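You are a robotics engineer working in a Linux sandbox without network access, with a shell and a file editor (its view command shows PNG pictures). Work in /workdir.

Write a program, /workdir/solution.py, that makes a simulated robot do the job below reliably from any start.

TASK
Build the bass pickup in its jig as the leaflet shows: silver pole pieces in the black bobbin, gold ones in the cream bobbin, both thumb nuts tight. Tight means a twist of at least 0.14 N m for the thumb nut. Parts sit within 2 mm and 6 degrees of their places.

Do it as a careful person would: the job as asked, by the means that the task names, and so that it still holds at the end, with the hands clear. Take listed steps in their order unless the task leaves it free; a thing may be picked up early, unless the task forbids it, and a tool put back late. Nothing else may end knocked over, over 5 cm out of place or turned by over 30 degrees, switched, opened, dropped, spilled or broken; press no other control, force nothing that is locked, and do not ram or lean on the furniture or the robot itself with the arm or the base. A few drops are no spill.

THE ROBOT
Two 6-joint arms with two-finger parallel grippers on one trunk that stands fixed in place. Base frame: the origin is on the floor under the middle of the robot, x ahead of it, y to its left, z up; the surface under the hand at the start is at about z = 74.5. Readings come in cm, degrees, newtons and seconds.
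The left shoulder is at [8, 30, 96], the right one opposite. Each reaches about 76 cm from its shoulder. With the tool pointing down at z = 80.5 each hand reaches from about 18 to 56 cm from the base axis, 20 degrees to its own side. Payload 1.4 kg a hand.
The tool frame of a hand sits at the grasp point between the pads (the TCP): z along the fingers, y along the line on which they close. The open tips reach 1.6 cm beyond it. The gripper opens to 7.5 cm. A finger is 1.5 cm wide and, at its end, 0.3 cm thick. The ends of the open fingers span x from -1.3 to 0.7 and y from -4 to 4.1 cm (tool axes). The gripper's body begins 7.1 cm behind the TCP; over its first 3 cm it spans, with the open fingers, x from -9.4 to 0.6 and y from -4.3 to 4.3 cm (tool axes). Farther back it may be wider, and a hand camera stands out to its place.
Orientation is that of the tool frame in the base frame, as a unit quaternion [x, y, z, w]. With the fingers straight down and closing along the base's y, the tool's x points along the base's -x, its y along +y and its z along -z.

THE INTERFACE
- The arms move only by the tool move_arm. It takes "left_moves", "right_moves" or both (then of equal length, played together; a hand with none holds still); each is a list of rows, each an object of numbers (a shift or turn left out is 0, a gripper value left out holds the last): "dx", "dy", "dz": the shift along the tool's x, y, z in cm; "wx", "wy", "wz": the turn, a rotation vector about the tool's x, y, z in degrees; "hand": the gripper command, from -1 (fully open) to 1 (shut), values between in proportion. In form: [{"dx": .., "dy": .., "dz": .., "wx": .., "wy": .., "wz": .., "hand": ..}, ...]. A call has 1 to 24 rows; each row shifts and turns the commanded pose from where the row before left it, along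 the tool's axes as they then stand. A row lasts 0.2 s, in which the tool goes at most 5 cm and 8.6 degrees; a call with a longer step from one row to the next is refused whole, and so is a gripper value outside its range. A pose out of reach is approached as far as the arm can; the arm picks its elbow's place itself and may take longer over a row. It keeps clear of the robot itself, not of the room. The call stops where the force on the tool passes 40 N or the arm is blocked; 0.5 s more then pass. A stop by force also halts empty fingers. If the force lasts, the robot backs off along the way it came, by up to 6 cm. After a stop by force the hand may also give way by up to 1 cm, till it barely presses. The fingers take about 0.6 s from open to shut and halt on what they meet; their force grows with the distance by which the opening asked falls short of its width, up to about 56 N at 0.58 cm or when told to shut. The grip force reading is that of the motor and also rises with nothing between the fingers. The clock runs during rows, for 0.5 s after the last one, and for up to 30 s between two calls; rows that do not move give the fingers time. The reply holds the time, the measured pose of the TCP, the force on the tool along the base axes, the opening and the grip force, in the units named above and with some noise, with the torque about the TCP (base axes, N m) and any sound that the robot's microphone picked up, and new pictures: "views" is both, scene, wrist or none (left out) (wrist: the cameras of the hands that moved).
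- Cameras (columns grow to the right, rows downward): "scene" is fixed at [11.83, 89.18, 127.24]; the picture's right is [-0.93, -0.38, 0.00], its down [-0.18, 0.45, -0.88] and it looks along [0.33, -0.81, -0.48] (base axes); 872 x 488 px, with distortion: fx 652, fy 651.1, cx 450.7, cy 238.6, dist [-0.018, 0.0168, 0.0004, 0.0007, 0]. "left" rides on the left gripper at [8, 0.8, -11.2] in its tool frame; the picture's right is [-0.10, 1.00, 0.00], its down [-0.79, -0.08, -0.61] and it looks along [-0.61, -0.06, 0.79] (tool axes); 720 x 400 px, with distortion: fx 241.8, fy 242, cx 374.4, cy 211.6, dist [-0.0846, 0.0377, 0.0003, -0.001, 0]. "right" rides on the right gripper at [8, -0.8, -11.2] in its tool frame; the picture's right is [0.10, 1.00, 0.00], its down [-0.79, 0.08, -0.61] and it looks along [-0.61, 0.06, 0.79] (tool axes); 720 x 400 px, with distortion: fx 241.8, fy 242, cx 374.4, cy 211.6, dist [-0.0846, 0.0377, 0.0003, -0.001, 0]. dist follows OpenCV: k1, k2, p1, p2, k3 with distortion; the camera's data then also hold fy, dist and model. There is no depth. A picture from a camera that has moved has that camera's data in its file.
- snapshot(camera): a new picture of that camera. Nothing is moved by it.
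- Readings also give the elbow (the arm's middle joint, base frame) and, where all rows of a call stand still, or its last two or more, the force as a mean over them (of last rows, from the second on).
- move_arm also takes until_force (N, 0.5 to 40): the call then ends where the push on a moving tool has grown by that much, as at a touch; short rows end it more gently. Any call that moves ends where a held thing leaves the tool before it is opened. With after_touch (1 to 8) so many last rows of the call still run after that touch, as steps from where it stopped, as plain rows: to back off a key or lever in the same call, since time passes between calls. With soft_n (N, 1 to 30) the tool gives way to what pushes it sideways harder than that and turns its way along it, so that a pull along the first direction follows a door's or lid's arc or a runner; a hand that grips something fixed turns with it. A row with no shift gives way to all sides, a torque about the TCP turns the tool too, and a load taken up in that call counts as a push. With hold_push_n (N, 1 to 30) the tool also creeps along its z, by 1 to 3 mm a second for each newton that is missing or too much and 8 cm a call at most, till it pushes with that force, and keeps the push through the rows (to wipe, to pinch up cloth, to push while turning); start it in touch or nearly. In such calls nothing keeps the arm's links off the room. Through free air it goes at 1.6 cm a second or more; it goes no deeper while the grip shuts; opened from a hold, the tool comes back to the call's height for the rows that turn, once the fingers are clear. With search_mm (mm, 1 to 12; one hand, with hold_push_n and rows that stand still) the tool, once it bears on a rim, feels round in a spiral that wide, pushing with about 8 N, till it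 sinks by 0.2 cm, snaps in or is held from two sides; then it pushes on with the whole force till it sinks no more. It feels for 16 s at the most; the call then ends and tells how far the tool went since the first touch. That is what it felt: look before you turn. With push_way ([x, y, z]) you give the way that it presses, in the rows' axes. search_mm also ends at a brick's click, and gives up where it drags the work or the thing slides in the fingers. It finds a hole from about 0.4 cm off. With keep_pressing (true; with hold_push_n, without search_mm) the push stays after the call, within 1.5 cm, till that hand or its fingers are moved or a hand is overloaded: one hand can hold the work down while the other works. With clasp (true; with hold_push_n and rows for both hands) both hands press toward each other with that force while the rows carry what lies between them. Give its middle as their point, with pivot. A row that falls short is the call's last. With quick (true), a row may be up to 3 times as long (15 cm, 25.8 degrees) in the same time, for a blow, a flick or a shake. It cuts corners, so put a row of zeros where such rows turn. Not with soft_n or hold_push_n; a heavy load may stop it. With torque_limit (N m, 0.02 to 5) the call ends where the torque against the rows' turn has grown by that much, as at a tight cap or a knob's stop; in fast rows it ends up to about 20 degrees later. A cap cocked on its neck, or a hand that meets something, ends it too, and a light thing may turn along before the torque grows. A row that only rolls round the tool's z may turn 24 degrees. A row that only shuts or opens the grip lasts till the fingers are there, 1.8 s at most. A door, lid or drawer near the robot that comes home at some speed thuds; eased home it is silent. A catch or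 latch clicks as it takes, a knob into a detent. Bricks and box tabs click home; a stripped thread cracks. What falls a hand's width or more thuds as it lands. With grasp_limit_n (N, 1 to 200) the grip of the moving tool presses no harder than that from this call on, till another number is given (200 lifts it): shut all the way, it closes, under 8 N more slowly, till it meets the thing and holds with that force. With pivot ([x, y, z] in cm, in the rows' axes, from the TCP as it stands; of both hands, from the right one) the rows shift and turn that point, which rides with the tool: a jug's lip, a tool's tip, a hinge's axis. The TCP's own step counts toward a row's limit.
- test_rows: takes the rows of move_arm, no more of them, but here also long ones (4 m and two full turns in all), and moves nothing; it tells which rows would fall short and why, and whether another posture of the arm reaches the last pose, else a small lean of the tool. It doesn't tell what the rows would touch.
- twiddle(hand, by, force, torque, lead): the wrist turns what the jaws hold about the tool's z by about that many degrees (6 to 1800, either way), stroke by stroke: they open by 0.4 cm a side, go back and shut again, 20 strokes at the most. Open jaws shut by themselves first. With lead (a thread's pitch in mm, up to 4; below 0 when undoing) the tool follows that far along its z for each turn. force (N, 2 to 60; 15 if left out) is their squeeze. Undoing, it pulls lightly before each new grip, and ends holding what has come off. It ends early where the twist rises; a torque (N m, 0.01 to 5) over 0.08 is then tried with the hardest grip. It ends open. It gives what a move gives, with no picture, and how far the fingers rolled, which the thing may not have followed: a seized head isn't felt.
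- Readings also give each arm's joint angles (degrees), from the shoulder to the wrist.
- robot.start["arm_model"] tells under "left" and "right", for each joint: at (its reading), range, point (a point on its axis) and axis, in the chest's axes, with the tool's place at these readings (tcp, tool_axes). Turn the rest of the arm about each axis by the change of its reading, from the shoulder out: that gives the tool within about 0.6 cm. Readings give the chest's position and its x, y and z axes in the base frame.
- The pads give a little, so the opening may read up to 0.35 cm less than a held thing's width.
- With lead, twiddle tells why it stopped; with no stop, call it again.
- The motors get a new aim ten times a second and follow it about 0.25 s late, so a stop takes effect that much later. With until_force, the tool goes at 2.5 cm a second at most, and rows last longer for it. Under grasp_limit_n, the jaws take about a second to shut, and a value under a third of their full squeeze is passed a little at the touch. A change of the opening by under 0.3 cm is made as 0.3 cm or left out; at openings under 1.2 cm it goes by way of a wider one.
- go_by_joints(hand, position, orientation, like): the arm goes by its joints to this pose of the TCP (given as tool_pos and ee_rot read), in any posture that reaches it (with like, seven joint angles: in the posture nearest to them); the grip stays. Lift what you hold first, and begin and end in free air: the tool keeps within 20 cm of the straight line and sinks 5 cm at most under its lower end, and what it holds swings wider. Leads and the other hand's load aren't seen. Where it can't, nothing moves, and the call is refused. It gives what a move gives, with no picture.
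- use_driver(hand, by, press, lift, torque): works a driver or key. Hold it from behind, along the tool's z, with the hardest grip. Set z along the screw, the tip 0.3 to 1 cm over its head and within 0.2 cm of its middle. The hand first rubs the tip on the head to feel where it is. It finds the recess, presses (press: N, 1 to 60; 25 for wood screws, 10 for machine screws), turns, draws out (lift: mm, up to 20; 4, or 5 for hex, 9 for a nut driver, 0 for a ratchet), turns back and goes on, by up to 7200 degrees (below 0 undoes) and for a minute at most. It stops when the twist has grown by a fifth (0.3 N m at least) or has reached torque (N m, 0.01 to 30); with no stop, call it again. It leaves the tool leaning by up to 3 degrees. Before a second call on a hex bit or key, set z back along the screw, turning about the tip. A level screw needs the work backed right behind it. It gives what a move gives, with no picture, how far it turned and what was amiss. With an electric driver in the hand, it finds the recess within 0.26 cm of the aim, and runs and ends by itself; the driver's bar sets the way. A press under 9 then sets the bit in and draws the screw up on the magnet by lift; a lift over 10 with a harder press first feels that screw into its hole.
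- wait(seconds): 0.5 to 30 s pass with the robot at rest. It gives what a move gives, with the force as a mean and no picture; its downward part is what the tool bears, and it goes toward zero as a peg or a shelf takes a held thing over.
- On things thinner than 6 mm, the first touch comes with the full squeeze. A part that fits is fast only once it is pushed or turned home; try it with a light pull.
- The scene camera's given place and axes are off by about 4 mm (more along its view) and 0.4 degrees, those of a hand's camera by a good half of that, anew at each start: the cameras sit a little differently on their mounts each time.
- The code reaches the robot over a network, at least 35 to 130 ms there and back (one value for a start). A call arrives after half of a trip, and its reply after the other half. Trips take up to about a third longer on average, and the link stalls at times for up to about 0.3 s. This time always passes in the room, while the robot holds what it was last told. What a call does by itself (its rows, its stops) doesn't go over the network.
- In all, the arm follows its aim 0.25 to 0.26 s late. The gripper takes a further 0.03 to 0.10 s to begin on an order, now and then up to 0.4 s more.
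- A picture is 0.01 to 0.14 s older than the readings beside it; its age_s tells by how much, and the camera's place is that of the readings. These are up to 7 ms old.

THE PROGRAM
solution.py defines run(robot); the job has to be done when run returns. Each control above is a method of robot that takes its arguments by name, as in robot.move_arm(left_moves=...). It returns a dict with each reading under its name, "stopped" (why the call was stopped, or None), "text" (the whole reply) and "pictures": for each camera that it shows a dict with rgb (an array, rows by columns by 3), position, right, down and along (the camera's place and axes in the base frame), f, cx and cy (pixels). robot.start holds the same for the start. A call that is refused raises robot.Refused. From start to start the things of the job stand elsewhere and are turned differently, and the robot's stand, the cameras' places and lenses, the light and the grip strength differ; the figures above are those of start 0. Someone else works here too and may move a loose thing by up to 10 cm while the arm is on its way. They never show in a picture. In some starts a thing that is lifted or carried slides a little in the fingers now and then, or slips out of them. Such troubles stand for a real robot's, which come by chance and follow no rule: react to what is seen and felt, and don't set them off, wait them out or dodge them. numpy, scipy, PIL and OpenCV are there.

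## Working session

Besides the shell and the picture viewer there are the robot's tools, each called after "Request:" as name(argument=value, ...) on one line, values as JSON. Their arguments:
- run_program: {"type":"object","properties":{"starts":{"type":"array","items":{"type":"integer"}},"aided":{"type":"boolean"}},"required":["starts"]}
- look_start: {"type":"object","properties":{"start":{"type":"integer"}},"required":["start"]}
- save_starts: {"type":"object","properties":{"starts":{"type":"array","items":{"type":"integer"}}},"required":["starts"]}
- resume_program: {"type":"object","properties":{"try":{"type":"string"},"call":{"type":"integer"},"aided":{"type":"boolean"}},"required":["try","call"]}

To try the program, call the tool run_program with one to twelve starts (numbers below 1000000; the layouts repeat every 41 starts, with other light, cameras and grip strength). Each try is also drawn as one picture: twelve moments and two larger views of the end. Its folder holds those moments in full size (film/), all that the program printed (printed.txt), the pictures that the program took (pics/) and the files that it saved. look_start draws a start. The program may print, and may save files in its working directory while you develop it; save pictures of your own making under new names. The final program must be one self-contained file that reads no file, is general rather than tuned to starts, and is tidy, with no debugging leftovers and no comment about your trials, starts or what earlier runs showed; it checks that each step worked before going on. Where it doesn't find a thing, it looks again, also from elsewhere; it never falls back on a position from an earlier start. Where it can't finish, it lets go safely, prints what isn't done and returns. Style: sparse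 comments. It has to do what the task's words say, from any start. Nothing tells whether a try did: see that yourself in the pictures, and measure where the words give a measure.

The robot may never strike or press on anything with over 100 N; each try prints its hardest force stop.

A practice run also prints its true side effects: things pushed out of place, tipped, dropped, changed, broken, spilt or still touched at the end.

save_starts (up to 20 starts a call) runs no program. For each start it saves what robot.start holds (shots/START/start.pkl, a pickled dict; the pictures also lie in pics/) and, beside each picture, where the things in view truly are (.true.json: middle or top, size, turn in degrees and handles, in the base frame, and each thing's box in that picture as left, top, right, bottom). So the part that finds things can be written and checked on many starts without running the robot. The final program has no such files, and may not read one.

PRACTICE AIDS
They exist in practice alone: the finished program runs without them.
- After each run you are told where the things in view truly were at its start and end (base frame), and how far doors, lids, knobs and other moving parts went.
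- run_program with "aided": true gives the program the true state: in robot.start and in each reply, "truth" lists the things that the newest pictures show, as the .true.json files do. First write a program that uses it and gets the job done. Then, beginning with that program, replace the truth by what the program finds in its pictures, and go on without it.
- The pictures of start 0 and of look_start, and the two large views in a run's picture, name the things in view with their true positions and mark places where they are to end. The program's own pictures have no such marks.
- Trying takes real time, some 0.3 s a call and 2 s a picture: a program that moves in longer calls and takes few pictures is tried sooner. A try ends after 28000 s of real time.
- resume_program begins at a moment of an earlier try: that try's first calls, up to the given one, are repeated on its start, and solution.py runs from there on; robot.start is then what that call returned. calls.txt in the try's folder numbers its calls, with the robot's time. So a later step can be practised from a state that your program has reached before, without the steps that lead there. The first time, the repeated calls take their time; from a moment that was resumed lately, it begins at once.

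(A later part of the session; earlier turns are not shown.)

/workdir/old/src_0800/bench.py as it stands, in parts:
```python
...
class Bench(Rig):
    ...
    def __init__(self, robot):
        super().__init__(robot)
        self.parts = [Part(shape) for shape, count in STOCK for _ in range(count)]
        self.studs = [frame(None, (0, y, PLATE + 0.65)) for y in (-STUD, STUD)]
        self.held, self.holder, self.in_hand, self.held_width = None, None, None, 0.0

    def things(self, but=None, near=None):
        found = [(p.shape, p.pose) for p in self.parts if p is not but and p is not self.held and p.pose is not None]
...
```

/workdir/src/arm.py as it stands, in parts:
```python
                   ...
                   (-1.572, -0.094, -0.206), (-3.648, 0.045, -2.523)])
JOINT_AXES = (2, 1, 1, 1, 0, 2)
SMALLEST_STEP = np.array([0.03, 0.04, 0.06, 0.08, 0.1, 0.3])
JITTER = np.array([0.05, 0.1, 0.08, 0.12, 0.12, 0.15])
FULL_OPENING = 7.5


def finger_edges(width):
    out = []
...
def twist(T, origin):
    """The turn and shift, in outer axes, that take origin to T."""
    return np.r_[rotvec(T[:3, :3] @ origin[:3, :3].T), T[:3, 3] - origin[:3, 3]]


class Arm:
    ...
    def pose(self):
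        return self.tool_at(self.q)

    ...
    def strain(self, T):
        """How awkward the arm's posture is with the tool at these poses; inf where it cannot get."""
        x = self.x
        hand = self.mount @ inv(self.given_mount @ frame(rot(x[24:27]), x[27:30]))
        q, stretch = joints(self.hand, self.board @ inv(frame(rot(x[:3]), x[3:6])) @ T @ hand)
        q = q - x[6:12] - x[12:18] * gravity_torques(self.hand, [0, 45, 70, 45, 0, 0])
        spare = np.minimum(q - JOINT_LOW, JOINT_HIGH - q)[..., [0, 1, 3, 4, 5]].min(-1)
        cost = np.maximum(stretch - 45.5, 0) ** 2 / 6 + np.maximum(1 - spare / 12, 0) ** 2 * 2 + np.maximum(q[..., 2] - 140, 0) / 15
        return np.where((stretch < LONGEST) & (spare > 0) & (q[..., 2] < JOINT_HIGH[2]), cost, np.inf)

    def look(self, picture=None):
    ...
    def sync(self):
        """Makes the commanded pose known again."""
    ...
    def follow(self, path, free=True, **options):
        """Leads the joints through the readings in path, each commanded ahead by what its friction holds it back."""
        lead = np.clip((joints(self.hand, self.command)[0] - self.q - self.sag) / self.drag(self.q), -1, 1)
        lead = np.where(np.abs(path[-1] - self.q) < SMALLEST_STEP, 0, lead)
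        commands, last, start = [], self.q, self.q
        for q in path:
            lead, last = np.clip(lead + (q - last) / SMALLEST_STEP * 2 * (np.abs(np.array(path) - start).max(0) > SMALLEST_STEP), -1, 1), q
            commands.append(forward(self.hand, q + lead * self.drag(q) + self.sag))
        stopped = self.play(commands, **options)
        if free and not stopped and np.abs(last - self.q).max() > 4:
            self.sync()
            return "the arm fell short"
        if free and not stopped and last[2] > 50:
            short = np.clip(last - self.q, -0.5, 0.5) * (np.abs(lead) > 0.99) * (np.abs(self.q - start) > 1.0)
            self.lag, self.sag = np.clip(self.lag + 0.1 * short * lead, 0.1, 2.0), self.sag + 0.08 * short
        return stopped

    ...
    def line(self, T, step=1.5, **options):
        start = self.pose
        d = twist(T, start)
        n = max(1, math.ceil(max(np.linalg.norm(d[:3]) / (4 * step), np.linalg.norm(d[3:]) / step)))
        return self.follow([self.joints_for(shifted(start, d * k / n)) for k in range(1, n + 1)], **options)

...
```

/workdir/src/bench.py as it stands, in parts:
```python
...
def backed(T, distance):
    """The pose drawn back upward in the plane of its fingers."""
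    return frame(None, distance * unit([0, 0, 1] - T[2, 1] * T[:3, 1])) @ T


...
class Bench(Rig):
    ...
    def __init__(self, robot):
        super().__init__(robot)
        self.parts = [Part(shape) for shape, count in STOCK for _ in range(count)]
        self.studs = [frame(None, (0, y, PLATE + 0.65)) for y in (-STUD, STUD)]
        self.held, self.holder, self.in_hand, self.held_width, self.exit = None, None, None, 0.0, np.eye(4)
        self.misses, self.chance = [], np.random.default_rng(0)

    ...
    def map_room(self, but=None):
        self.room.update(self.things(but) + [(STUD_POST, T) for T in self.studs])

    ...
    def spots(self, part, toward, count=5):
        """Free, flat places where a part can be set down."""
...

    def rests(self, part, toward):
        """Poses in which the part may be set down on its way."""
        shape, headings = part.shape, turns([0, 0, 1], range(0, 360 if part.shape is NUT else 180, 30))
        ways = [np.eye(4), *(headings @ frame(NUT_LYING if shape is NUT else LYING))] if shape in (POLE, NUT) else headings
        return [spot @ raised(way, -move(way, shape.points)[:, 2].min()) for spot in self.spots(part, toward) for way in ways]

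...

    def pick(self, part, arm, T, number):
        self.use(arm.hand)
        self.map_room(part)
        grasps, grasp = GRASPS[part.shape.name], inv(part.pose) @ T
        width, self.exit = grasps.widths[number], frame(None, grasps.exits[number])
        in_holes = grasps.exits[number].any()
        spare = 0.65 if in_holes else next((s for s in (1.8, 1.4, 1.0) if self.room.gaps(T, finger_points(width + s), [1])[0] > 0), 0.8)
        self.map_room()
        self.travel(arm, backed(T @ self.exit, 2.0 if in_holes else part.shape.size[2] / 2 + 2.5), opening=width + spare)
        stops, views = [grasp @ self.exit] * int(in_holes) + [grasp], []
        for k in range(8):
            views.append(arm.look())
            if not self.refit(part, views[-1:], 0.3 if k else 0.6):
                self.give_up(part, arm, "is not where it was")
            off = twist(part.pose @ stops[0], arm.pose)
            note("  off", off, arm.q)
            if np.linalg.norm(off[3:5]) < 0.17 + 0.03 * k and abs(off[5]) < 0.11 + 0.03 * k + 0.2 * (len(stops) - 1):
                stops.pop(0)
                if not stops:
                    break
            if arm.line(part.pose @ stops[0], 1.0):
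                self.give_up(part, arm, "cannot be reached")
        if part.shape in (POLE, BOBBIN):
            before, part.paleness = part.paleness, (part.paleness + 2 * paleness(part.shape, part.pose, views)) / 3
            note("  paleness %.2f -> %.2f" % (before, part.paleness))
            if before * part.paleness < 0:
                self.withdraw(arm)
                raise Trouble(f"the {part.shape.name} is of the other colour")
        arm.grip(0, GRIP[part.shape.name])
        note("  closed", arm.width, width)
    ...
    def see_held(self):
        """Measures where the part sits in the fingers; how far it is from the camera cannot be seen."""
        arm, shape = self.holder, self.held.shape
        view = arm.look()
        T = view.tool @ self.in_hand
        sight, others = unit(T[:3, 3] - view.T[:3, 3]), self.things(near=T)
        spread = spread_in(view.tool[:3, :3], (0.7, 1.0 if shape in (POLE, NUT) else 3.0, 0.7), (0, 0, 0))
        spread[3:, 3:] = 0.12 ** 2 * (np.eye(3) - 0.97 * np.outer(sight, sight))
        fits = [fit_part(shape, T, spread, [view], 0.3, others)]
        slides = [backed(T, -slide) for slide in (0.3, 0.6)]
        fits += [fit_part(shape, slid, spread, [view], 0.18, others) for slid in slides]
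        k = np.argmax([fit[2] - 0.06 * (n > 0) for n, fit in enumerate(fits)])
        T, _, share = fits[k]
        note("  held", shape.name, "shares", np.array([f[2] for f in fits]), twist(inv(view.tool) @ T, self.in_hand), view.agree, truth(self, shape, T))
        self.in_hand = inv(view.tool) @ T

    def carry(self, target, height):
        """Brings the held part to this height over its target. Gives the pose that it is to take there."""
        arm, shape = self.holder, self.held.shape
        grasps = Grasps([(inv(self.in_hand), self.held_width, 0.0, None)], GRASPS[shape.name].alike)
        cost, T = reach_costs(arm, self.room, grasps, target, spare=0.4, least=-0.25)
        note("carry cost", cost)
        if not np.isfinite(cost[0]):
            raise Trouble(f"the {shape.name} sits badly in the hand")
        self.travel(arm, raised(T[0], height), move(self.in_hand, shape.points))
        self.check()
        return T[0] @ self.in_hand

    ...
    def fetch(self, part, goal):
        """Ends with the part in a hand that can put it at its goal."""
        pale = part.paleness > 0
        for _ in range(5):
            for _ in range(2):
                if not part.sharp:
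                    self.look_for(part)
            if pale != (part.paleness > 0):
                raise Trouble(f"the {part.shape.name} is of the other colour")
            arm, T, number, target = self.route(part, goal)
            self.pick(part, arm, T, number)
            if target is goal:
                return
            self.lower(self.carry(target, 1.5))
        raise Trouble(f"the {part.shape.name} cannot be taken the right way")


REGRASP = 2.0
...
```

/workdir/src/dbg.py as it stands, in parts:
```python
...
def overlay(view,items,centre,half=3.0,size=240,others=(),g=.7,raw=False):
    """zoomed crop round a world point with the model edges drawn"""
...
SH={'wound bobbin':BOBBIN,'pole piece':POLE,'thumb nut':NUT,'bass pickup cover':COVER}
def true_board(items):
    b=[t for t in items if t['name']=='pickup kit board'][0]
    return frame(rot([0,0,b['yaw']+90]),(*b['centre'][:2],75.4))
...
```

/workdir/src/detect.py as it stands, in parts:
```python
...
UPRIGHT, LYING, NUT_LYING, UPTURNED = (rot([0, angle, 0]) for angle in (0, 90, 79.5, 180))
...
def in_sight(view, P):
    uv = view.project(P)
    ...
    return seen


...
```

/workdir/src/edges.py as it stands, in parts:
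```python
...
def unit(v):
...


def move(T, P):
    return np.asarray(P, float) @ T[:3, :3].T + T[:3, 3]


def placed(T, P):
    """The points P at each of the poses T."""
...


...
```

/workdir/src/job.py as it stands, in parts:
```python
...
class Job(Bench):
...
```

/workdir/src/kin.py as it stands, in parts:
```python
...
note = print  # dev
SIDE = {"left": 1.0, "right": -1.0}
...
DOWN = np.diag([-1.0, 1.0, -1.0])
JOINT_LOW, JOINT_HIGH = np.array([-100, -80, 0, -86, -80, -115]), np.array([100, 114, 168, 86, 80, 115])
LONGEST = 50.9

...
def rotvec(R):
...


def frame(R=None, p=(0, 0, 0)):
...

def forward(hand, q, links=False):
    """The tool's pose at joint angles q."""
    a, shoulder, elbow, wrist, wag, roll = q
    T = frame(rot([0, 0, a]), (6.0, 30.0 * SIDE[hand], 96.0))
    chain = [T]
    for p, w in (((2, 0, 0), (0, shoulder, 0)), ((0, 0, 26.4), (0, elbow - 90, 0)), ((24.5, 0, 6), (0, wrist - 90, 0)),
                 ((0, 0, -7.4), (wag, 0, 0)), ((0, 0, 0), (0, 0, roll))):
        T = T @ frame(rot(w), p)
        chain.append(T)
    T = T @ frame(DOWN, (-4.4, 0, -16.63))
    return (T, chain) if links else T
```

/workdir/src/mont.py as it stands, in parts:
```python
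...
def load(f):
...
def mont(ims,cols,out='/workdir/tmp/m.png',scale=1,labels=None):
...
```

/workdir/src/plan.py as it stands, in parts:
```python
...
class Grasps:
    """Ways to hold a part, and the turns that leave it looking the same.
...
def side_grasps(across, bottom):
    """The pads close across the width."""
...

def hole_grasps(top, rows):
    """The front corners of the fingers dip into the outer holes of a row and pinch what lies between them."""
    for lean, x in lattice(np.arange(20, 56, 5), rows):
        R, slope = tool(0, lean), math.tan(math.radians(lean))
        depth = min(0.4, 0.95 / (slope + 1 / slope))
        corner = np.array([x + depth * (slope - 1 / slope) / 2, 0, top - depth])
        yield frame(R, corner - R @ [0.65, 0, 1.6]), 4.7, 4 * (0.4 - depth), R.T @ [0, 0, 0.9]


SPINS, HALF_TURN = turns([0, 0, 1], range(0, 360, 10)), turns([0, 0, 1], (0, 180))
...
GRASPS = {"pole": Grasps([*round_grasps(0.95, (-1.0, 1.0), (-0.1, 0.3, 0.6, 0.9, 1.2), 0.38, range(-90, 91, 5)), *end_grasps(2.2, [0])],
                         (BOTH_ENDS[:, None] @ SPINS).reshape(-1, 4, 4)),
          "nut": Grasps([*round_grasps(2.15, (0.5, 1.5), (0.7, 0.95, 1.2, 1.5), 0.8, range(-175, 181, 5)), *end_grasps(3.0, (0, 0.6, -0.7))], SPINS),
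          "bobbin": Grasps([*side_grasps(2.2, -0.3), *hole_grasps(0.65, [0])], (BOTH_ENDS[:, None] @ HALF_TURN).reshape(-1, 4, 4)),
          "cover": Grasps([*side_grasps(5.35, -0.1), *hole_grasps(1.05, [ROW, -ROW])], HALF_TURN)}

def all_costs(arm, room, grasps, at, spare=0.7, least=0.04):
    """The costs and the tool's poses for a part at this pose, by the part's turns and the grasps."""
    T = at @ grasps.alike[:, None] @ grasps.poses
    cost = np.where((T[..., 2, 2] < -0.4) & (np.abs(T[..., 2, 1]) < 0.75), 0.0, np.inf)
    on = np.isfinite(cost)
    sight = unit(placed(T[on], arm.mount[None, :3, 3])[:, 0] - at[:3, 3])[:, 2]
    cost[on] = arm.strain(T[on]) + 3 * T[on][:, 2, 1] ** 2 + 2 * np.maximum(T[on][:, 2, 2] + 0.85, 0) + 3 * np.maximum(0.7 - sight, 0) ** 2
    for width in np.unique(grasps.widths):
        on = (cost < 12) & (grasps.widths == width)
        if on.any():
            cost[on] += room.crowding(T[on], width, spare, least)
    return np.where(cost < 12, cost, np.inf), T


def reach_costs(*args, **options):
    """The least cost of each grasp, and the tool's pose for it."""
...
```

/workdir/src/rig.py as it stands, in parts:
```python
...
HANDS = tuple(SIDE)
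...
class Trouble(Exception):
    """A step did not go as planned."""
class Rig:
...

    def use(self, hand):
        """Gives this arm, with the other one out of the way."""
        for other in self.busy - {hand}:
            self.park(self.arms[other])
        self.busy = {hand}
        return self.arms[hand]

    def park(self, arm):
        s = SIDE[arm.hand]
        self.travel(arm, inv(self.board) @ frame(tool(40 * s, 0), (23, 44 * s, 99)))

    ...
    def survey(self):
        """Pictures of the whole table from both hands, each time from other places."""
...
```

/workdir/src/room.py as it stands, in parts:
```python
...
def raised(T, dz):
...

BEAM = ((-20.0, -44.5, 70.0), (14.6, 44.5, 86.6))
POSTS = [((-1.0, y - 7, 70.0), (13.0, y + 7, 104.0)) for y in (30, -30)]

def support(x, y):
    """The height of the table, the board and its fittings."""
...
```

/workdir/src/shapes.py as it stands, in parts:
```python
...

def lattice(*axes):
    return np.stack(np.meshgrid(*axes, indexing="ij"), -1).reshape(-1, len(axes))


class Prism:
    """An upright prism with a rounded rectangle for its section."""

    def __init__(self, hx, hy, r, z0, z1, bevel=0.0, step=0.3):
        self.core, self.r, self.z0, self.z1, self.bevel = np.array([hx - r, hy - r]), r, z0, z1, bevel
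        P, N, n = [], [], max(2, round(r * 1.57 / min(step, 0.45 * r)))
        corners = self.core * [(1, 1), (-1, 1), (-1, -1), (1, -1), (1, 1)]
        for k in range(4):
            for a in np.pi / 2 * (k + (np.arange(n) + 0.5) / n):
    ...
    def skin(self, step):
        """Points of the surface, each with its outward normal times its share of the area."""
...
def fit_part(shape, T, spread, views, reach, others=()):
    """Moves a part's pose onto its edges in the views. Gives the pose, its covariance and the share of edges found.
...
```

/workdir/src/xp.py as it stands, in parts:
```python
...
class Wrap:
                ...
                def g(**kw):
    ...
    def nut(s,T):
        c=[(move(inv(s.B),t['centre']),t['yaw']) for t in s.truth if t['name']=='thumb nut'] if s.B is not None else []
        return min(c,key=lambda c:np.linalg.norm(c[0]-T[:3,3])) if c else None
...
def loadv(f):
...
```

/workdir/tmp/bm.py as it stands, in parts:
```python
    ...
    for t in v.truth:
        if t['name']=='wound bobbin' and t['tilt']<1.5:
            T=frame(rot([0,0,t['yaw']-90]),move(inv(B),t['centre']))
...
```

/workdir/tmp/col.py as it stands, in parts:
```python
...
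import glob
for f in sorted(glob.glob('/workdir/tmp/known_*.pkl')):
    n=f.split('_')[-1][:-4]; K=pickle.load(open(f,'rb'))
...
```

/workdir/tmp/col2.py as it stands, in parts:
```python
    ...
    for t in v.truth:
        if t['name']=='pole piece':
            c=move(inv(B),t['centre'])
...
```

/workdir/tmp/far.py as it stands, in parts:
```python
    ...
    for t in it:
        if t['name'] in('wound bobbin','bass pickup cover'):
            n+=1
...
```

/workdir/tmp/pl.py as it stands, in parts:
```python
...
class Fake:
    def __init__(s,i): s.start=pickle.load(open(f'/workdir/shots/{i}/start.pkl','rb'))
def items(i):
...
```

```bash
cd /workdir; ./lg 055 . 200 | sed -e 's/  */ /g' -e "s/the arm would meet the robot's body/BODY/"
```

```text
== 055_start8
0 0 0 BODY x 17.2 dist 0.7 [ 7.4 -2.1 -10.3] [ 9.8 -2.1 87.3] [-63. 31. 117. 32. 0. 63.]
0 0 25 BODY x 30.9 dist 1.0 [ 10.7 -2.1 -13.2] [15.62 -2.1 84.44] [-54. 33. 113. 19. 20. 51.]
0 0 45 BODY x 32.2 dist 0.7 [ 10.7 -2.1 -13.2] [15.3 -2.1 78.77] [-60. 32. 124. -3. 38. 50.]
0 0 60 BODY x 29.7 dist 0.0 [ 7.4 -2.1 -13.2] [14.57 -2.1 77.19] [-69. 34. 133. -19. 54. 53.]
0 -50 20 BODY x 25.3 dist 0.0 [ 10.7 -2.1 -13.2] [14.33 9.81 85.74] [-58. 28. 123. 10. 3. 7.]
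0 -50 50 BODY x 26.7 dist 0.0 [ 10.7 -2.1 -13.2] [14.17 11.66 77.29] [-57. 25. 151. -46. 6. 5.]
0 50 20 BODY x 26.7 dist 1.1 [ 10.7 2.1 -13.2] [15.73 -9.81 85.74] [-58. 37. 105. 44. 19. 109.]
0 -90 0 BODY x 22.9 dist 2.2 [ 0.65 -6.15 -5.5 ] [16.75 0.65 82.5 ] [-64. 39. 103. 38. 0. -26.]
0 90 0 left hand would fall short: row 1, 2, 3 (row 1: joint 6 at its end (1 is at the 
0 0 -25 left hand would fall short: row 1, 2, 3 (row 1: joint 4 at its end (1 is at the 
14 0 0 BODY x 17.1 dist 0.7 [ 7.4 -2.1 -10.3] [ 9.7 11.9 87.3] [-46. 13. 146. 21. 0. 46.]
14 0 25 BODY x 30.9 dist 1.0 [ 10.7 -2.1 -13.2] [15.62 11.9 84.44] [-36. 17. 141. 2. 14. 34.]
14 0 45 BODY x 32.1 dist 0.6 [ 10.7 -2.1 -13.2] [15.2 11.9 78.77] [-43. 17. 154. -28. 29. 33.]
14 0 60 BODY x 29.7 dist 0.0 [ 7.4 -2.1 -13.2] [14.57 11.9 77.19] [-54. 27. 166. -58. 45. 35.]
14 -50 20 BODY x 25.3 dist 0.0 [ 10.7 -2.1 -13.2] [14.33 23.81 85.74] [-39. 11. 149. 1. -4. -10.]
14 -50 50 BODY x 26.7 dist 0.0 [ 10.7 -2.1 -13.2] [14.17 25.66 77.29] [-30. 17. 174. -59. -15. -13.]
14 50 20 BODY x 26.7 dist 1.1 [ 10.7 2.1 -13.2] [15.73 4.19 85.74] [-41. 18. 136. 26. 20. 91.]
14 -90 0 BODY x 22.9 dist 2.2 [ 0.65 -6.15 -5.5 ] [16.75 14.65 82.5 ] [-50. 20. 136. 24. 0. -40.]
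14 90 0 joint 6 at its end (1 is at the shoulder x 27.7 dist 6.9 [ 0.65 6.15 -5.5 ] [21.55 13.35 82.5 ] [-28. 17. 141. 23. 0. 118.]
14 0 -25 left hand would fall short: row 1, 2, 3 (row 1: joint 4 at its end (1 is at the 
30 0 0 BODY x 20.6 dist 0.7 [ 7.4 -2.1 -10.3] [13.2 27.9 87.3] [ 0. 7. 154. 19. 0. -0.]
30 0 25 BODY x 31.0 dist 1.1 [ 10.7 -2.1 -13.2] [15.72 27.9 84.44] [ 0. 8. 154. -7. 0. -0.]
30 0 45 BODY x 32.3 dist 0.8 [ 10.7 -2.1 -13.2] [15.4 27.9 78.77] [ 0. 12. 170. -47. 0. -0.]
30 0 60 joint 4 at its end (1 is at the shoulder x 35.6 dist 4.2 [ 10.7 -2.1 -13.2] [18.82 27.9 74.33] [ 0. 37. 173. -90. 0. -0.]
30 -50 20 BODY x 25.3 dist 0.0 [ 10.7 -2.1 -13.2] [14.33 39.81 85.74] [ 4. 2. 158. 8. -16. -52.]
30 -50 50 BODY x 26.7 dist 0.0 [ 10.7 -2.1 -13.2] [14.17 41.66 77.29] [ 28. 9. 166. -9. -49. -72.]
30 50 20 BODY x 26.7 dist 1.1 [ 10.7 2.1 -13.2] [15.73 20.19 85.74] [ -3. 5. 155. 8. 16. 52.]
30 -90 0 BODY x 22.9 dist 2.2 [ 0.65 -6.15 -5.5 ] [16.75 30.65 82.5 ] [-15. 4. 157. 19. 0. -75.]
30 90 0 BODY x 22.9 dist 2.2 [ 0.65 6.15 -5.5 ] [16.75 29.35 82.5 ] [ 15. 4. 157. 19. 0. 75.]
30 0 -25 left hand would fall short: row 1, 3 (row 1: joint 4 at its end (1 is at the sho
48 0 0 BODY x 17.2 dist 1.6 [ 7.4 -2.1 -10.3] [ 9.8 45.9 87.3] [ 49. 15. 142. 22. 0. -49.]
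48 0 25 BODY x 19.7 dist 0.2 [ 0.7 -4.3 -10. ] [14.84 43.7 85.77] [ 59. 7. 153. 6. -21. -57.]
48 0 45 BODY x 21.2 dist 0.0 [ 0.7 -4.3 -10. ] [13.63 43.7 83.58] [ 70. 10. 160. -9. -42. -63.]
48 0 60 BODY x 22.2 dist 0.0 [ -1.32 -4.3 -10. ] [14.2 43.7 83.14] [ 77. 20. 163. -23. -58. -66.]
48 -50 20 BODY x 20.7 dist 1.5 [ 0.65 -6.15 -5.5 ] [14.39 45.96 81.95] [ 54. 15. 141. 29. -19. -105.]
48 -50 50 joint 6 at its end (1 is at the shoulder x 27.8 dist 6.3 [ 0.65 -6.15 -5.5 ] [20.11 47.59 80.04] [ 59. 34. 121. 46. -46. -118.]
48 50 20 BODY x 26.7 dist 1.1 [ 10.7 2.1 -13.2] [15.73 38.19 85.74] [ 40. 15. 143. 2. 3. 9.]
48 -90 0 joint 6 at its end (1 is at the shoulder x 31.1 dist 10.8 [-2.7 -5.73 -5.5 ] [25.37 45.3 82.5 ] [ 28. 23. 131. 26. 0. -118.]
48 90 0 every row is in reach
48 0 -25 left hand would fall short: row 1, 2, 3 (row 1: joint 4 at its end (1 is at the 
```

```bash
cd /workdir; python3 - <<'E'
import json,glob,collections
c=collections.defaultdict(list)
for i in range(41):
    seen={}
    for f in glob.glob(f'/workdir/shots/{i}/pics/*.true.json'):
        for t in json.load(open(f))['things']:
            if t['name'] in('wound bobbin','bass pickup cover','thumb nut','pole piece'): seen[(t['name'],tuple(t['centre']))]=t['tilt']
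    for (n,_),t in seen.items(): c[n].append(int(round(t/10)*10))
for n in c: print(n,sorted(collections.Counter(c[n]).items()))
print([t for t in json.load(open('/workdir/shots/1/pics/000_scene.true.json'))['things'] if 'bobbin' in t['name']])
def sub(f,a,b,n=1):
    s=open(f).read(); assert a in s,(f,a); open(f,'w').write(s.replace(a,b,n))
def between(f,a,b,new):
    s=open(f).read(); i=s.index(a); j=s.index(b,i) if b else len(s); open(f,'w').write(s[:i]+new+s[j:])
open('/workdir/tmp/ed.py','w').write('''
def sub(f,a,b,n=1):
    f='/workdir/src/'+f; s=open(f).read(); assert a in s,(f,a); open(f,'w').write(s.replace(a,b,n))
def between(f,a,b,new):
    f='/workdir/src/'+f; s=open(f).read(); i=s.index(a); j=s.index(b,i) if b else len(s); open(f,'w').write(s[:i]+new+s[j:])
''')
E
python3 - <<'E'
import sys; sys.path.insert(0,'/workdir/tmp')
from ed import *
between('kin.py','def forward(',None,'''def hinge(axis, angle, at):
    """Poses that stand at a place and are turned by angles about one axis."""
    T, i, j = np.zeros(np.shape(angle) + (4, 4)), (axis + 1) % 3, (axis + 2) % 3
    T[..., axis, axis] = T[..., 3, 3] = 1
    T[..., i, i] = T[..., j, j] = np.cos(np.radians(angle))
    T[..., j, i] = np.sin(np.radians(angle))
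    T[..., i, j], T[..., :3, 3] = -T[..., j, i], at
    return T


def forward(hand, q, links=False):
    """The tool's pose at joint angles q."""
    angles, T, chain = np.subtract(q, [0, 0, 90, 90, 0, 0]), np.eye(4), []
    for k, at in enumerate([(6.0, 30.0 * SIDE[hand], 96.0), (2, 0, 0), (0, 0, 26.4), (24.5, 0, 6), (0, 0, -7.4), (0, 0, 0)]):
        T = T @ hinge(JOINT_AXES[k], angles[..., k], at)
        chain.append(T)
    T = T @ frame(DOWN, (-4.4, 0, -16.63))
    return (T, chain) if links else T
''')
sub('kin.py','LONGEST = 50.9','JOINT_AXES, LONGEST = (2, 1, 1, 1, 0, 2), 50.9')
sub('arm.py','JOINT_AXES = (2, 1, 1, 1, 0, 2)\n','')
sub('arm.py','FULL_OPENING = 7.5\n','''FULL_OPENING = 7.5
BEAM = ((-20.0, -44.5, 70.0), (14.6, 44.5, 86.6))
HAND_CORNERS = np.r_[lattice([7.4, 10.7], [-2.1, 2.1], [-10.3, -13.2]), lattice([-9.4, 0.7], [-6.5, 6.5], [-5.5, -10.0])]
''')
sub('room.py','BEAM = ((-20.0, -44.5, 70.0), (14.6, 44.5, 86.6))\n','')
between('shapes.py','def lattice(','class Prism','')
sub('edges.py','def move(T, P):','''def lattice(*axes):
    return np.stack(np.meshgrid(*axes, indexing="ij"), -1).reshape(-1, len(axes))


def move(T, P):''')
sub('arm.py','''        return np.where((stretch < LONGEST) & (spare > 0) & (q[..., 2] < JOINT_HIGH[2]), cost, np.inf)
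''','''        fine = (stretch < LONGEST) & (spare > 0) & (q[..., 2] < JOINT_HIGH[2])
        P = placed(forward(self.hand, q[fine]), HAND_CORNERS)
        fine[fine] = np.maximum(P - BEAM[1], BEAM[0] - P).max(-1).min(-1) > 1.7
        return np.where(fine, cost, np.inf)
''')
sub('arm.py','''        if free and not stopped and np.abs(last - self.q).max() > 4:
            self.sync()
            return "the arm fell short"
''','''        if free and not stopped and np.linalg.norm(twist(forward(self.hand, last), self.read)[3:]) > 0.6:
            note("  short", last - self.q, self.q)
            self.sync()
            return "the arm fell short" if np.abs(last - self.q).max() > 4 else None
''')
between('rig.py','    def use(','    def park(','''    def use(self, hand):
        """Gives this arm, with the other one out of the way."""
        for other in self.busy - {hand}:
            self.park(self.arms[other])
        if hand not in self.busy:
            self.arms[hand].sync()
        self.busy = {hand}
        return self.arms[hand]

''')
sub('bench.py','''        slides = [backed(T, -slide) for slide in (0.3, 0.6)]
        fits += [fit_part(shape, slid, spread, [view], 0.18, others) for slid in slides]
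        k = np.argmax([fit[2] - 0.06 * (n > 0) for n, fit in enumerate(fits)])
        T, _, share = fits[k]
''','''        fits += [fit_part(shape, T, spread, [view], 0.1, others), fit_part(shape, T, 6 * spread, [view], 0.65, others)]
        T = fits[np.argmax([fit[2] - handicap for fit, handicap in zip(fits, (0, 0.03, 0.12))])][0]
''')
sub('bench.py','''            if arm.line(part.pose @ stops[0], 1.0):
                self.give_up''','''            if k == 7 or arm.line(part.pose @ stops[0], 1.0):
                self.give_up''')
E
cd /workdir; python3 - <<'E'
import sys; sys.path.insert(0,'/workdir/src')
from xp import *
import importlib.util
sp=importlib.util.spec_from_file_location('ok','/workdir/old/src_1130/kin.py'); ok=importlib.util.module_from_spec(sp); sp.loader.exec_module(ok)
q=np.array([10,20,80,30,12,-40.]); print(abs(forward('left',q)-ok.forward('left',q)).max())
import timeit; print(timeit.timeit(lambda:forward('left',q),number=1000),timeit.timeit(lambda:ok.forward('left',q),number=1000))
E
```

```text
wound bobbin [(0, 60), (10, 14), (20, 2), (30, 1), (40, 2), (90, 3)]
pole piece [(0, 313), (90, 15)]
bass pickup cover [(0, 41)]
thumb nut [(0, 3), (50, 1), (80, 15), (90, 59), (100, 4)]
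[{'name': 'wound bobbin', 'centre': [59.9, -2.1, 75.6], 'size': [8.8, 2.2, 1.3], 'yaw': 50.0, 'tilt': 90, 'foot_top_z': [74.5, 76.7], 'box': [332, 387, 398, 440]}, {'name': 'wound bobbin', 'centre': [57.5, -40.0, 76.0], 'size': [8.8, 2.2, 1.3], 'yaw': 93.0, 'tilt': 0, 'foot_top_z': [75.4, 76.7], 'box': [379, 282, 396, 306]}]
0.0
0.04090954900311772 0.06121045300096739
```

```bash
cd /workdir; cat > tmp/side.py <<'E'
import sys; sys.path.insert(0,'/workdir/src')
from xp import *
import glob,json
ims=[];L=[]
for n in (1,21):
    K=pickle.load(open(f'tmp/known_{n}.pkl','rb'))[1]; T=[T for s,T,_ in K if s=='bobbin' and abs(T[2,2])<.5][0]; print(n,T[:3,3],T[:3,1],T[:3,2])
    V=[v for g in glob.glob(f'runs/02[67]_start{n}/survey.pkl') for v in loadv(g)]+([loadv(g)[0] for g in sorted(glob.glob('runs/053_start1/v*.view'))[-3:]] if n==1 else [])
    V=[v for v in V if in_sight(v,T[None,:3,3]).all()]
    for s in (1,-1):
        for v in sorted(V,key=lambda v:-s*unit(v.T[:3,3]-T[:3,3])@T[:3,2]/np.linalg.norm(v.T[:3,3]-T[:3,3]))[:2]: ims.append(overlay(v,[],T[:3,3],5.5,330,raw=True,g=.6)); L.append('%d %d'%(n,s))
mont(ims,4,labels=L)
for i in (1,21,31):
    it={(t['name'],tuple(t['centre'])):t for f in glob.glob(f'/workdir/shots/{i}/pics/*.true.json') for t in json.load(open(f))['things']}.values()
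    B=true_board(list(it)); print(i,[(move(inv(B),t['centre']),t['tilt'],t['yaw']-rotvec(B[:3,:3])[2]) for t in it if 'bobbin' in t['name']])
for i in range(41):
    it=list({(t['name'],tuple(t['centre'])):t for f in glob.glob(f'/workdir/shots/{i}/pics/*.true.json') for t in json.load(open(f))['things']}.values())
    B=true_board(it); o=[(move(inv(B),t['centre']).round(1).tolist(),t['tilt'],round((t['yaw']-rotvec(B[:3,:3])[2])%180)) for t in it if 'bobbin' in t['name'] and 3<t['tilt']<80]
    if o: print(i,o)
E
python3 tmp/side.py
```

```text
1 [-15.57  30.82   0.18] [ 0.08 -1.    0.01] [-1.   -0.08 -0.03]
21 [-15.41  14.23   0.21] [0.08 1.   0.01] [ 1.   -0.08  0.  ]
1 [(array([-15.63,  30.9 ,   0.2 ]), 90, np.float64(95.0)), (array([9.48, 2.4 , 0.6 ]), 0, np.float64(138.0))]
21 [(array([-15.4,  14.2,   0.2]), 90, np.float64(86.0)), (array([ 8.1, -1.3,  0.6]), 0, np.float64(49.0))]
31 [(array([-15.7,  18.3,   0.2]), 90, np.float64(85.0)), (array([8.6, 5.3, 0.6]), 0, np.float64(140.0))]
5 [([-13.9, 12.7, 0.6], 11, 149)]
6 [([-15.7, 5.2, 0.3], 8, 175)]
12 [([-15.0, 17.1, 0.4], 9, 15)]
13 [([-14.0, 12.9, 0.6], 11, 0)]
15 [([-11.8, 34.8, 0.2], 29, 134)]
16 [([-15.1, 8.3, 0.4], 10, 132)]
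18 [([-14.9, 16.6, 0.4], 12, 63)]
19 [([14.3, 15.6, 0.3], 35, 90)]
20 [([-13.8, 34.3, 0.2], 7, 131)]
23 [([-11.5, 32.0, 0.5], 10, 93)]
27 [([-8.6, 35.0, 0.2], 6, 86)]
29 [([14.3, 17.7, 0.4], 23, 83)]Traceback (most recent call last):
  File "/workdir/tmp/side.py", line 17, in <module>
    B=true_board(it); o=[(move(inv(B),t['centre']).round(1).tolist(),t['tilt'],round((t['yaw']-rotvec(B[:3,:3])[2])%180)) for t in it if 'bobbin' in t['name'] and 3<t['tilt']<80]
  File "/workdir/src/dbg.py", line 19, in true_board
    b=[t for t in items if t['name']=='pickup kit board'][0]
      ~~~~~~~~~~~~~~~~~~~~~~~~~~~~~~~~~~~~~~~~~~~~~~~~~~~^^^
IndexError: list index out of range
```

View /workdir/tmp/m.png

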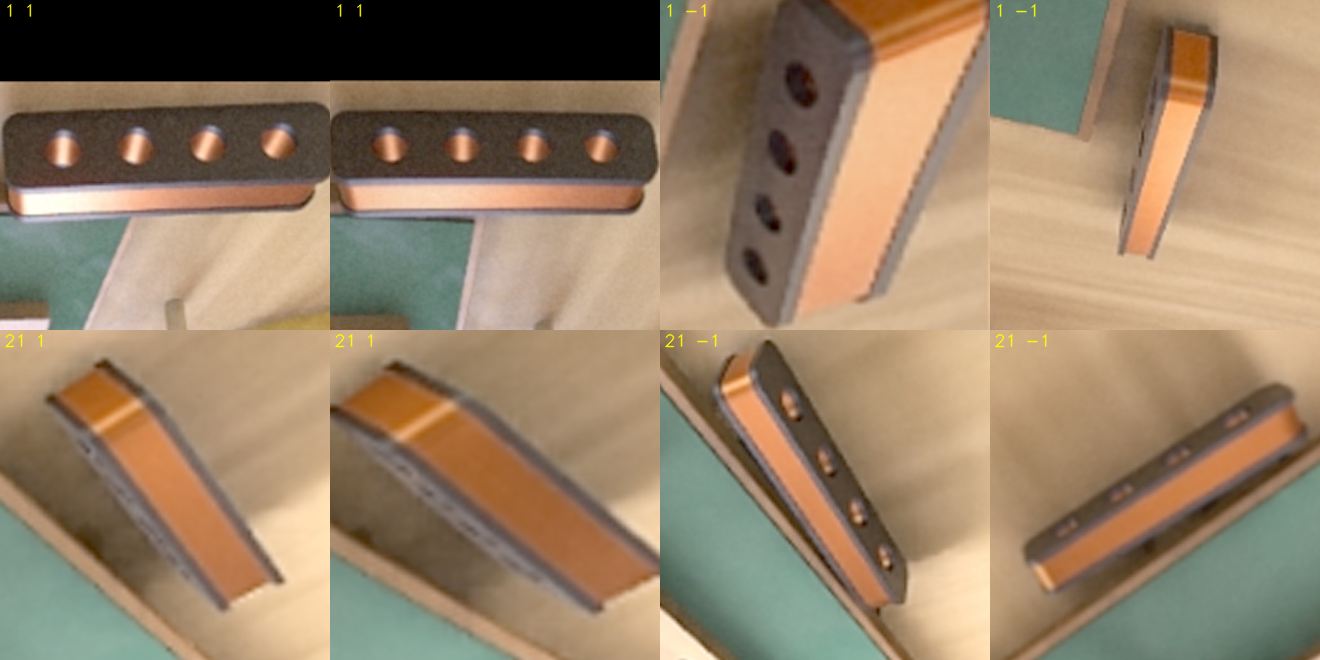

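```bash
cd /workdir; python3 - <<'E'
import sys; sys.path.insert(0,'/workdir/tmp')
from ed import *
sub('plan.py','def hole_grasps(','''def face_grasps():
    """The pads close on the faces of a bobbin that stands on its side with its x upward."""
    for G, width, cost, step in side_grasps(1.3, 0.1):
        for turn in HALF_TURN:
            yield frame(LYING) @ turn @ G, width, cost, step


def hole_grasps(''')
sub('plan.py','''

def all_costs(''','''FACE_GRASPS = Grasps(face_grasps(), np.eye(4)[None])


def all_costs(''')
between('bench.py','    def rests(','    def pick(','''    def rests(self, part, toward, ways):
        """Poses in which the part may be set down on its way."""
        return [spot @ raised(way, -move(way, part.shape.points)[:, 2].min()) for spot in self.spots(part, toward) for way in ways]

    def route(self, part, goal):
        """The first leg of a part's best way to its goal: the hand, its pose at the part, the grasps, the one to use, and where to go."""
        shape, grasps = part.shape, GRASPS[part.shape.name]
        halfway, on_side = (part.pose[:3, 3] + goal[:3, 3]) / 2, shape is BOBBIN and abs(part.pose[2, 2]) < 0.5
        self.map_room(part)

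        def costs(at):
            return np.array([reach_costs(arm, self.room, grasps, at)[0] for arm in self.arms.values()])

        if on_side:
            part.pose = max(part.pose @ grasps.alike, key=lambda T: T[2, 0] + 0.1 * unit(T[:3, 3]) @ T[:3, 2])
            grasps = FACE_GRASPS
        start = costs(part.pose) + grasps.costs + [[0.3 * (hand not in self.busy)] for hand in HANDS]
        start += self.chance.random(start.shape) * min(part.failures, 3)
        if on_side:
            # Let go at this slant, it falls flat.
            targets = self.rests(part, halfway, SPINS[::3] @ frame(rot([0, -45, 0])))
            total = start + [costs(at) for at in targets]
        else:
            end = costs(goal) + np.where(grasps.exits.any(1) | (shape is not BOBBIN), 0, np.inf)
            targets, total = [goal], (start + end)[None]
        if not on_side and total.min() > REGRASP + 1:
            ways = {NUT: [np.eye(4), *SPINS[::3] @ frame(NUT_LYING)], POLE: [np.eye(4), *SPINS[:18:3] @ frame(LYING)]}.get(shape, SPINS[:18:3])
            rests = self.rests(part, halfway, ways)
            there = np.array([costs(at) for at in rests])
            last = (there + end + grasps.costs).min((1, 2)) + REGRASP
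            more = np.array([((c + there + grasps.costs).min((1, 2)) + last).min() for c in there]) + REGRASP
            targets, total = targets + rests, np.r_[total, start + there + np.minimum(last, more)[:, None, None]]
        if not np.isfinite(total.min()):
            raise Trouble(f"no way to take the {shape.name}")
        leg, hand, k = np.unravel_index(total.argmin(), total.shape)
        arm = self.arms[HANDS[hand]]
        note("route", shape.name, part.pose[:3, 3], arm.hand, "cost %.1f direct %.1f start %.1f" % (total.min(), total[0].min(), start[hand, k]), "to", targets[leg][:3, 3], targets[leg][:3, 2], "G", rotvec(DOWN @ grasps.poses[k][:3, :3]).round(), grasps.poses[k][:3, 3])
        return arm, reach_costs(arm, self.room, grasps, part.pose)[1][k], grasps, k, targets[leg]

''')
sub('bench.py','def pick(self, part, arm, T, number):','def pick(self, part, arm, T, grasps, number):')
sub('bench.py','''        grasps, grasp = GRASPS[part.shape.name], inv(part.pose) @ T
''','''        grasp, self.alike = inv(part.pose) @ T, grasps.alike
''')
sub('bench.py','0.0, None)], GRASPS[shape.name].alike)','0.0, None)], self.alike)')
sub('bench.py','''            arm, T, number, target = self.route(part, goal)
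            self.pick(part, arm, T, number)
''','''            *grasp, target = self.route(part, goal)
            self.pick(part, *grasp)
''')
sub('bench.py','''        self.held, self.holder, self.in_hand, self.held_width, self.exit = None, None, None, 0.0, np.eye(4)
''','''        self.held, self.holder, self.in_hand, self.held_width = None, None, None, 0.0
        self.exit, self.alike = np.eye(4), None
''')
E
cat > tmp/routes.py <<'E'
import sys; sys.path.insert(0,'/workdir/src'); sys.path.insert(0,'/workdir/tmp')
from xp import *
import bench,json,glob
Arm.sync=lambda s:None
class Fake:
    def __init__(s,i): s.start=pickle.load(open(f'/workdir/shots/{i}/start.pkl','rb'))
sh={s.name:s for s in (POLE,NUT,BOBBIN,COVER)}
lim=float(sys.argv[1])
for n in sys.argv[2:]:
    j=Job(Fake(n)); B,K=pickle.load(open(f'/workdir/tmp/known_{n}.pkl','rb')); print('==',n,j.board[:2,3],len(K))
    for name,T,c in K:
        p=next(p for p in j.parts if p.shape is sh[name] and p.pose is None); p.pose=T
    for p in j.parts:
        if p.pose is None: continue
        goal=frame(None,{'bobbin':(.8,.4,3.9),'cover':(0,0,4.1),'nut':(0,STUD,4.5),'pole':(ROW,2.85,3.9)}[p.shape.name])
        out=[]; bench.note=lambda *a:out.append(' '.join(map(str,a)))
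        try:
            j.route(p,goal)
            if float(out[0].split('cost ')[1].split()[0])>lim: print(out[0].replace('  ',' '))
        except Trouble as t: print(t,p.pose[:3,3],p.pose[:3,2],move(j.board,p.pose[:3,3]))
E
python3 tmp/routes.py 5.5 1 21 19 29 33 25 4 23 15 40 10 35 8
```

```text
== 1 [ 48.84 -36.14] 12
route pole [-5.59 34.87 0.25] right cost 8.1 direct 8.1 start 6.9 to [1.19 2.85 3.9 ] [0. 0. 1.] G [ 0. -50.  0.] [-0.8  0.  1.57]
no way to take the pole [-14.78  -9.21  -0.46] [-1.    0.07 -0.02] [ 31.89 -32.15  74.94]
== 21 [54.39  0.43] 13
no way to take the pole [-1.59  9.02  1.1 ] [0. 0. 1.] [52.81  9.45 76.5 ]
== 19 [54.57 -5.12] 13
no way to take the bobbin [14.29 15.54  0.31] [ 0.56 -0.01  0.83] [68.83 10.44 75.71]
== 29 [64.57 -4.98] 13
no way to take the cover [ 11.87 -17.5    1.01] [0. 0. 1.] [ 76.42 -22.49  76.41]
route bobbin [-18.38 13.17 -0.27] left cost 6.2 direct inf start 0.1 to [-22.58  6.95 -0.25] [0. 0. 1.] G [ -6. -6. -90.] [ 0.  -0.16 1.37]
no way to take the bobbin [14.71 17.72  0.16] [ 0.37 -0.    0.93] [79.31 12.72 75.56]
no way to take the pole [-14.62 -30.89  -0.51] [ 0.98  0.18 -0.  ] [ 49.91 -35.85  74.89]
route pole [-5.57 33.64 0.2 ] left cost 6.0 direct 6.0 start 2.2 to [1.19 2.85 3.9 ] [0. 0. 1.] G [ 0. -50.  0.] [-0.8  0.  1.57]
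route pole [-9.98 35.27 0.21] left cost 6.0 direct 6.0 start 2.2 to [1.19 2.85 3.9 ] [0. 0. 1.] G [ 0. -50.  0.] [-0.8  0.  1.57]
== 33 [59.34  0.37] 13
no way to take the cover [12.34 -4.96  1.04] [0.01 0.   1.  ] [71.67 -4.61 76.44]
no way to take the bobbin [15.36 13.32  0.35] [0.26 0.02 0.97] [74.72 13.67 75.75]
== 25 [64.44  0.41] 13
no way to take the bobbin [8.23 9.87 0.64] [-0.02  0.02  1.  ] [72.71 10.25 76.04]
route bobbin [-12.97 35.04 -0.28] left cost 8.4 direct inf start 0.1 to [-22.5  15.5  -0.25] [0. 0. 1.] G [ -6. -6. -90.] [ 0.  -0.16 1.37]
route nut [ -0.45 -27.4  1.11] right cost 5.8 direct inf start 2.6 to [-22.48  9.5  0.07] [0.  0.98 0.18] G [  0. 127. -127.] [-0.6  1.35 -0. ]
route nut [ -0.06 -22.75  1.15] right cost 5.8 direct inf start 2.1 to [-22.48  9.5  0.07] [0.49 0.85 0.18] G [ 0. 127. 127.] [ 0.  -1.35 -0. ]
route pole [-12.29 -31.76  0.2 ] right cost 5.8 direct 6.1 start 0.0 to [-22.37 -16.5  0.2 ] [0. 0. 1.] G [ 0. 30. 0.] [0.52 0.  1.51]
no way to take the pole [-14.68 -10.96  -0.46] [-1.   -0.04 -0.01] [ 49.72 -10.49  74.94]
route pole [-14.7  -7.09 -0.44] right cost 5.8 direct inf start 0.7 to [-22.43 -2.5  -0.46] [0.87 0.5 0. ] G [ 0. 75. 0.] [1.33 0.  0.57]
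== 4 [60.31  5.62] 13
no way to take the cover [  8.9 -15.    1. ] [0. 0. 1.] [69.2  -9.38 76.4 ]
no way to take the bobbin [14.82  9.67  0.27] [ 0.23 -0.05  0.97] [75.13 15.29 75.67]
== 23 [59.99  4.91] 13
no way to take the bobbin [15.46  3.43 -0.22] [-0.02  0.    1.  ] [75.44  8.37 75.18]
== 15 [59.21  0.1 ] 13
route bobbin [ 5.92 11.6  0.64] left cost 7.2 direct inf start 2.5 to [-25.2  -6.13 -0.25] [0. 0. 1.] G [-29. -29. -86.] [ 0.  -2.23 1.37]
route pole [-13.25 -33.15 -0.47] right cost 5.7 direct inf start 0.6 to [-19.18 -16.12 -0.46] [-0.5  0.87 0. ] G [ -0. -90. -0.] [-1.22 0.  0.3 ]
no way to take the pole [ -7.82 -24.42   0.47] [-0.01  1.    0.  ] [ 51.35 -24.31  75.87]
== 40 [49.26  4.27] 13
== 10 [ 50.16 -28.07] 13
route pole [-8.68 36.65 0.21] left cost 8.8 direct inf start 5.5 to [-11.46  2.85  1.1 ] [0. 0. 1.] G [ 0. -50.  0.] [-0.8  0.  1.57]
no way to take the pole [-5.8  33.77  0.2 ] [ 0. -0.  1.] [69.73  0.06 75.6 ]
== 35 [ 44.99 -31.59] 13
== 8 [49.62 15.11] 13
route pole [-15.75 -18.8  -0.47] right cost 6.4 direct inf start 1.7 to [-11.65 -13.08  0.44] [0.87 0.5 0. ] G [ 0. 127. 127.] [ 0.  -1.35 -0. ]
```

```bash
cd /workdir; cat > tmp/far2.py <<'E'
import sys; sys.path.insert(0,'/workdir/src'); sys.path.insert(0,'/workdir/tmp')
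from xp import *
import bench,json,glob
Arm.sync=lambda s:None
Arm.look=lambda s,p=None:None
import rig
class Fake:
    def __init__(s,i): s.start=pickle.load(open(f'/workdir/shots/{i}/start.pkl','rb'))
def items(i): return list({(t['name'],tuple(t['centre'])):t for f in glob.glob(f'/workdir/shots/{i}/pics/*.true.json') for t in json.load(open(f))['things']}.values())
def ideal(i):
    it=items(i)
    if not any(t['name']=='pickup kit board' for t in it):
        b=[t for t in it if t['name']=='pickup baseplate'][0]; it.append(dict(b,name='pickup kit board'))
    B=true_board(it); rig.find_board=lambda v:B; j=Job(Fake(i))
    for t in it:
        if t['name'] not in SH: continue
        sh=SH[t['name']]; c=move(inv(B),t['centre']); yaw=t['yaw']-rotvec(B[:3,:3])[2]
        if sh in (BOBBIN,COVER):
            T=frame(rot([0,0,yaw+90]),c)
            if t['tilt']>80: T=T@frame(rot([0,90,0]))
            elif t['tilt']>2:
                Ts=[frame(rot([0,0,a])@rot([t['tilt'],0,0])@rot([0,0,-a])@T[:3,:3],c) for a in range(0,360,3)]
                def pen(T): P=move(T,np.r_[sh.points,sh.skin[:,:3]]); return np.maximum(support(P[:,0],P[:,1])-P[:,2],0).max()
                T=min(Ts,key=pen)
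        else: T=frame(rot([0,0,yaw])@rot([0,t['tilt'],0]),c)
        p=next((p for p in j.parts if p.shape is sh and p.pose is None),None)
        if p: p.pose=T; p.sharp=True
    return j
GOAL={'bobbin':(.8,.4,3.9),'cover':(0,0,4.1),'nut':(0,STUD,4.5),'pole':(ROW,2.85,3.9)}
if __name__=='__main__':
  for i in range(41):
    j=ideal(i)
    for p in j.parts:
        if p.pose is None: continue
        b=move(j.board,p.pose[:3,3]); v=min((b[:2]-(6,s*30) for s in (1,-1)),key=np.linalg.norm); r=np.linalg.norm(v)
        j.map_room(p); g=GRASPS[p.shape.name]
        c=min((reach_costs(a,j.room,g,p.pose)[0]+g.costs).min() for a in j.arms.values())
        if c>5:
            ax=(j.board@p.pose)[:2,1]; a=np.degrees(np.arccos(abs(unit(ax)@unit(v))))
            print(i,'jig %.0f'%j.board[0,3],p.shape.name,p.pose[:3,3].round(1),'base',b[:2].round(1),'r %.1f'%r,'axis-radial %.0f'%a,'tilt %.0f'%np.degrees(np.arccos(p.pose[2,2])),'cost %.1f'%c,flush=True)
E
python3 tmp/far2.py
```

```text
0 jig 50 nut [ -3.1 -10.1   1.1] base [46.4 -0.1] r 50.3 axis-radial 64 tilt 90 cost inf
1 jig 49 bobbin [-15.6  30.9   0.2] base [59.9 -2.1] r 60.7 axis-radial 23 tilt 90 cost inf
1 jig 49 pole [-5.5 34.9  0.2] base [69.9 -6.4] r 68.1 axis-radial 42 tilt 0 cost 8.3
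4 jig 60 cover [  8.9 -15.    1. ] base [ 68.4 -10. ] r 65.5 axis-radial 26 tilt 0 cost 6.1
4 jig 60 bobbin [15.4  9.6 -0.3] base [74.9 14.6] r 70.6 axis-radial 78 tilt 0 cost inf
6 jig 60 bobbin [11.7  3.6  0.6] base [71.2  3.6] r 70.3 axis-radial 50 tilt 0 cost inf
10 jig 49 pole [-5.3 -9.4  0.5] base [ 38.7 -30.8] r 32.7 axis-radial 41 tilt 90 cost inf
10 jig 49 pole [-5.7 33.7  0.2] base [68.9  0. ] r 69.7 axis-radial 57 tilt 0 cost 8.8
10 jig 49 pole [-8.6 36.6  0.2] base [68.9  4.1] r 68.0 axis-radial 18 tilt 0 cost 5.1
13 jig 50 bobbin [12.8  9.8  0.6] base [62.3  4.8] r 61.7 axis-radial 51 tilt 0 cost 5.2
18 jig 60 bobbin [ 9.7 10.9  0.6] base [69.2  5.9] r 67.6 axis-radial 43 tilt 0 cost inf
19 jig 54 bobbin [14.3 15.6  0.3] base [68.8 10.6] r 65.7 axis-radial 73 tilt 35 cost inf
21 jig 54 bobbin [-15.4  14.2   0.2] base [39.1 14.2] r 36.7 axis-radial 68 tilt 90 cost inf
21 jig 54 pole [-1.6  9.   1.1] base [52.9  9. ] r 51.4 axis-radial 57 tilt 0 cost 5.6
23 jig 60 bobbin [15.5  3.4 -0.3] base [75.   8.4] r 72.3 axis-radial 76 tilt 0 cost inf
24 jig 60 bobbin [12.4  9.   0.6] base [71.9 14. ] r 67.8 axis-radial 25 tilt 0 cost 7.4
25 jig 64 bobbin [8.2 9.8 0.6] base [72.7  9.8] r 69.7 axis-radial 64 tilt 0 cost inf
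27 jig 54 bobbin [11.2 -0.9  0.6] base [65.7 -0.9] r 66.4 axis-radial 32 tilt 0 cost inf
28 jig 46 pole [-1.8 34.3  0.2] base [68.6 -6. ] r 67.0 axis-radial 87 tilt 0 cost 6.2
29 jig 64 cover [ 11.9 -17.5   1. ] base [ 76.4 -22.5] r 70.8 axis-radial 78 tilt 0 cost inf
29 jig 64 bobbin [14.3 17.7  0.4] base [78.8 12.7] r 74.8 axis-radial 83 tilt 23 cost infTraceback (most recent call last):
  File "/workdir/tmp/far2.py", line 32, in <module>
    j=ideal(i)
  File "/workdir/tmp/far2.py", line 13, in ideal
    b=[t for t in it if t['name']=='pickup baseplate'][0]; it.append(dict(b,name='pickup kit board'))
      ~~~~~~~~~~~~~~~~~~~~~~~~~~~~~~~~~~~~~~~~~~~~~~~~^^^
IndexError: list index out of range
```

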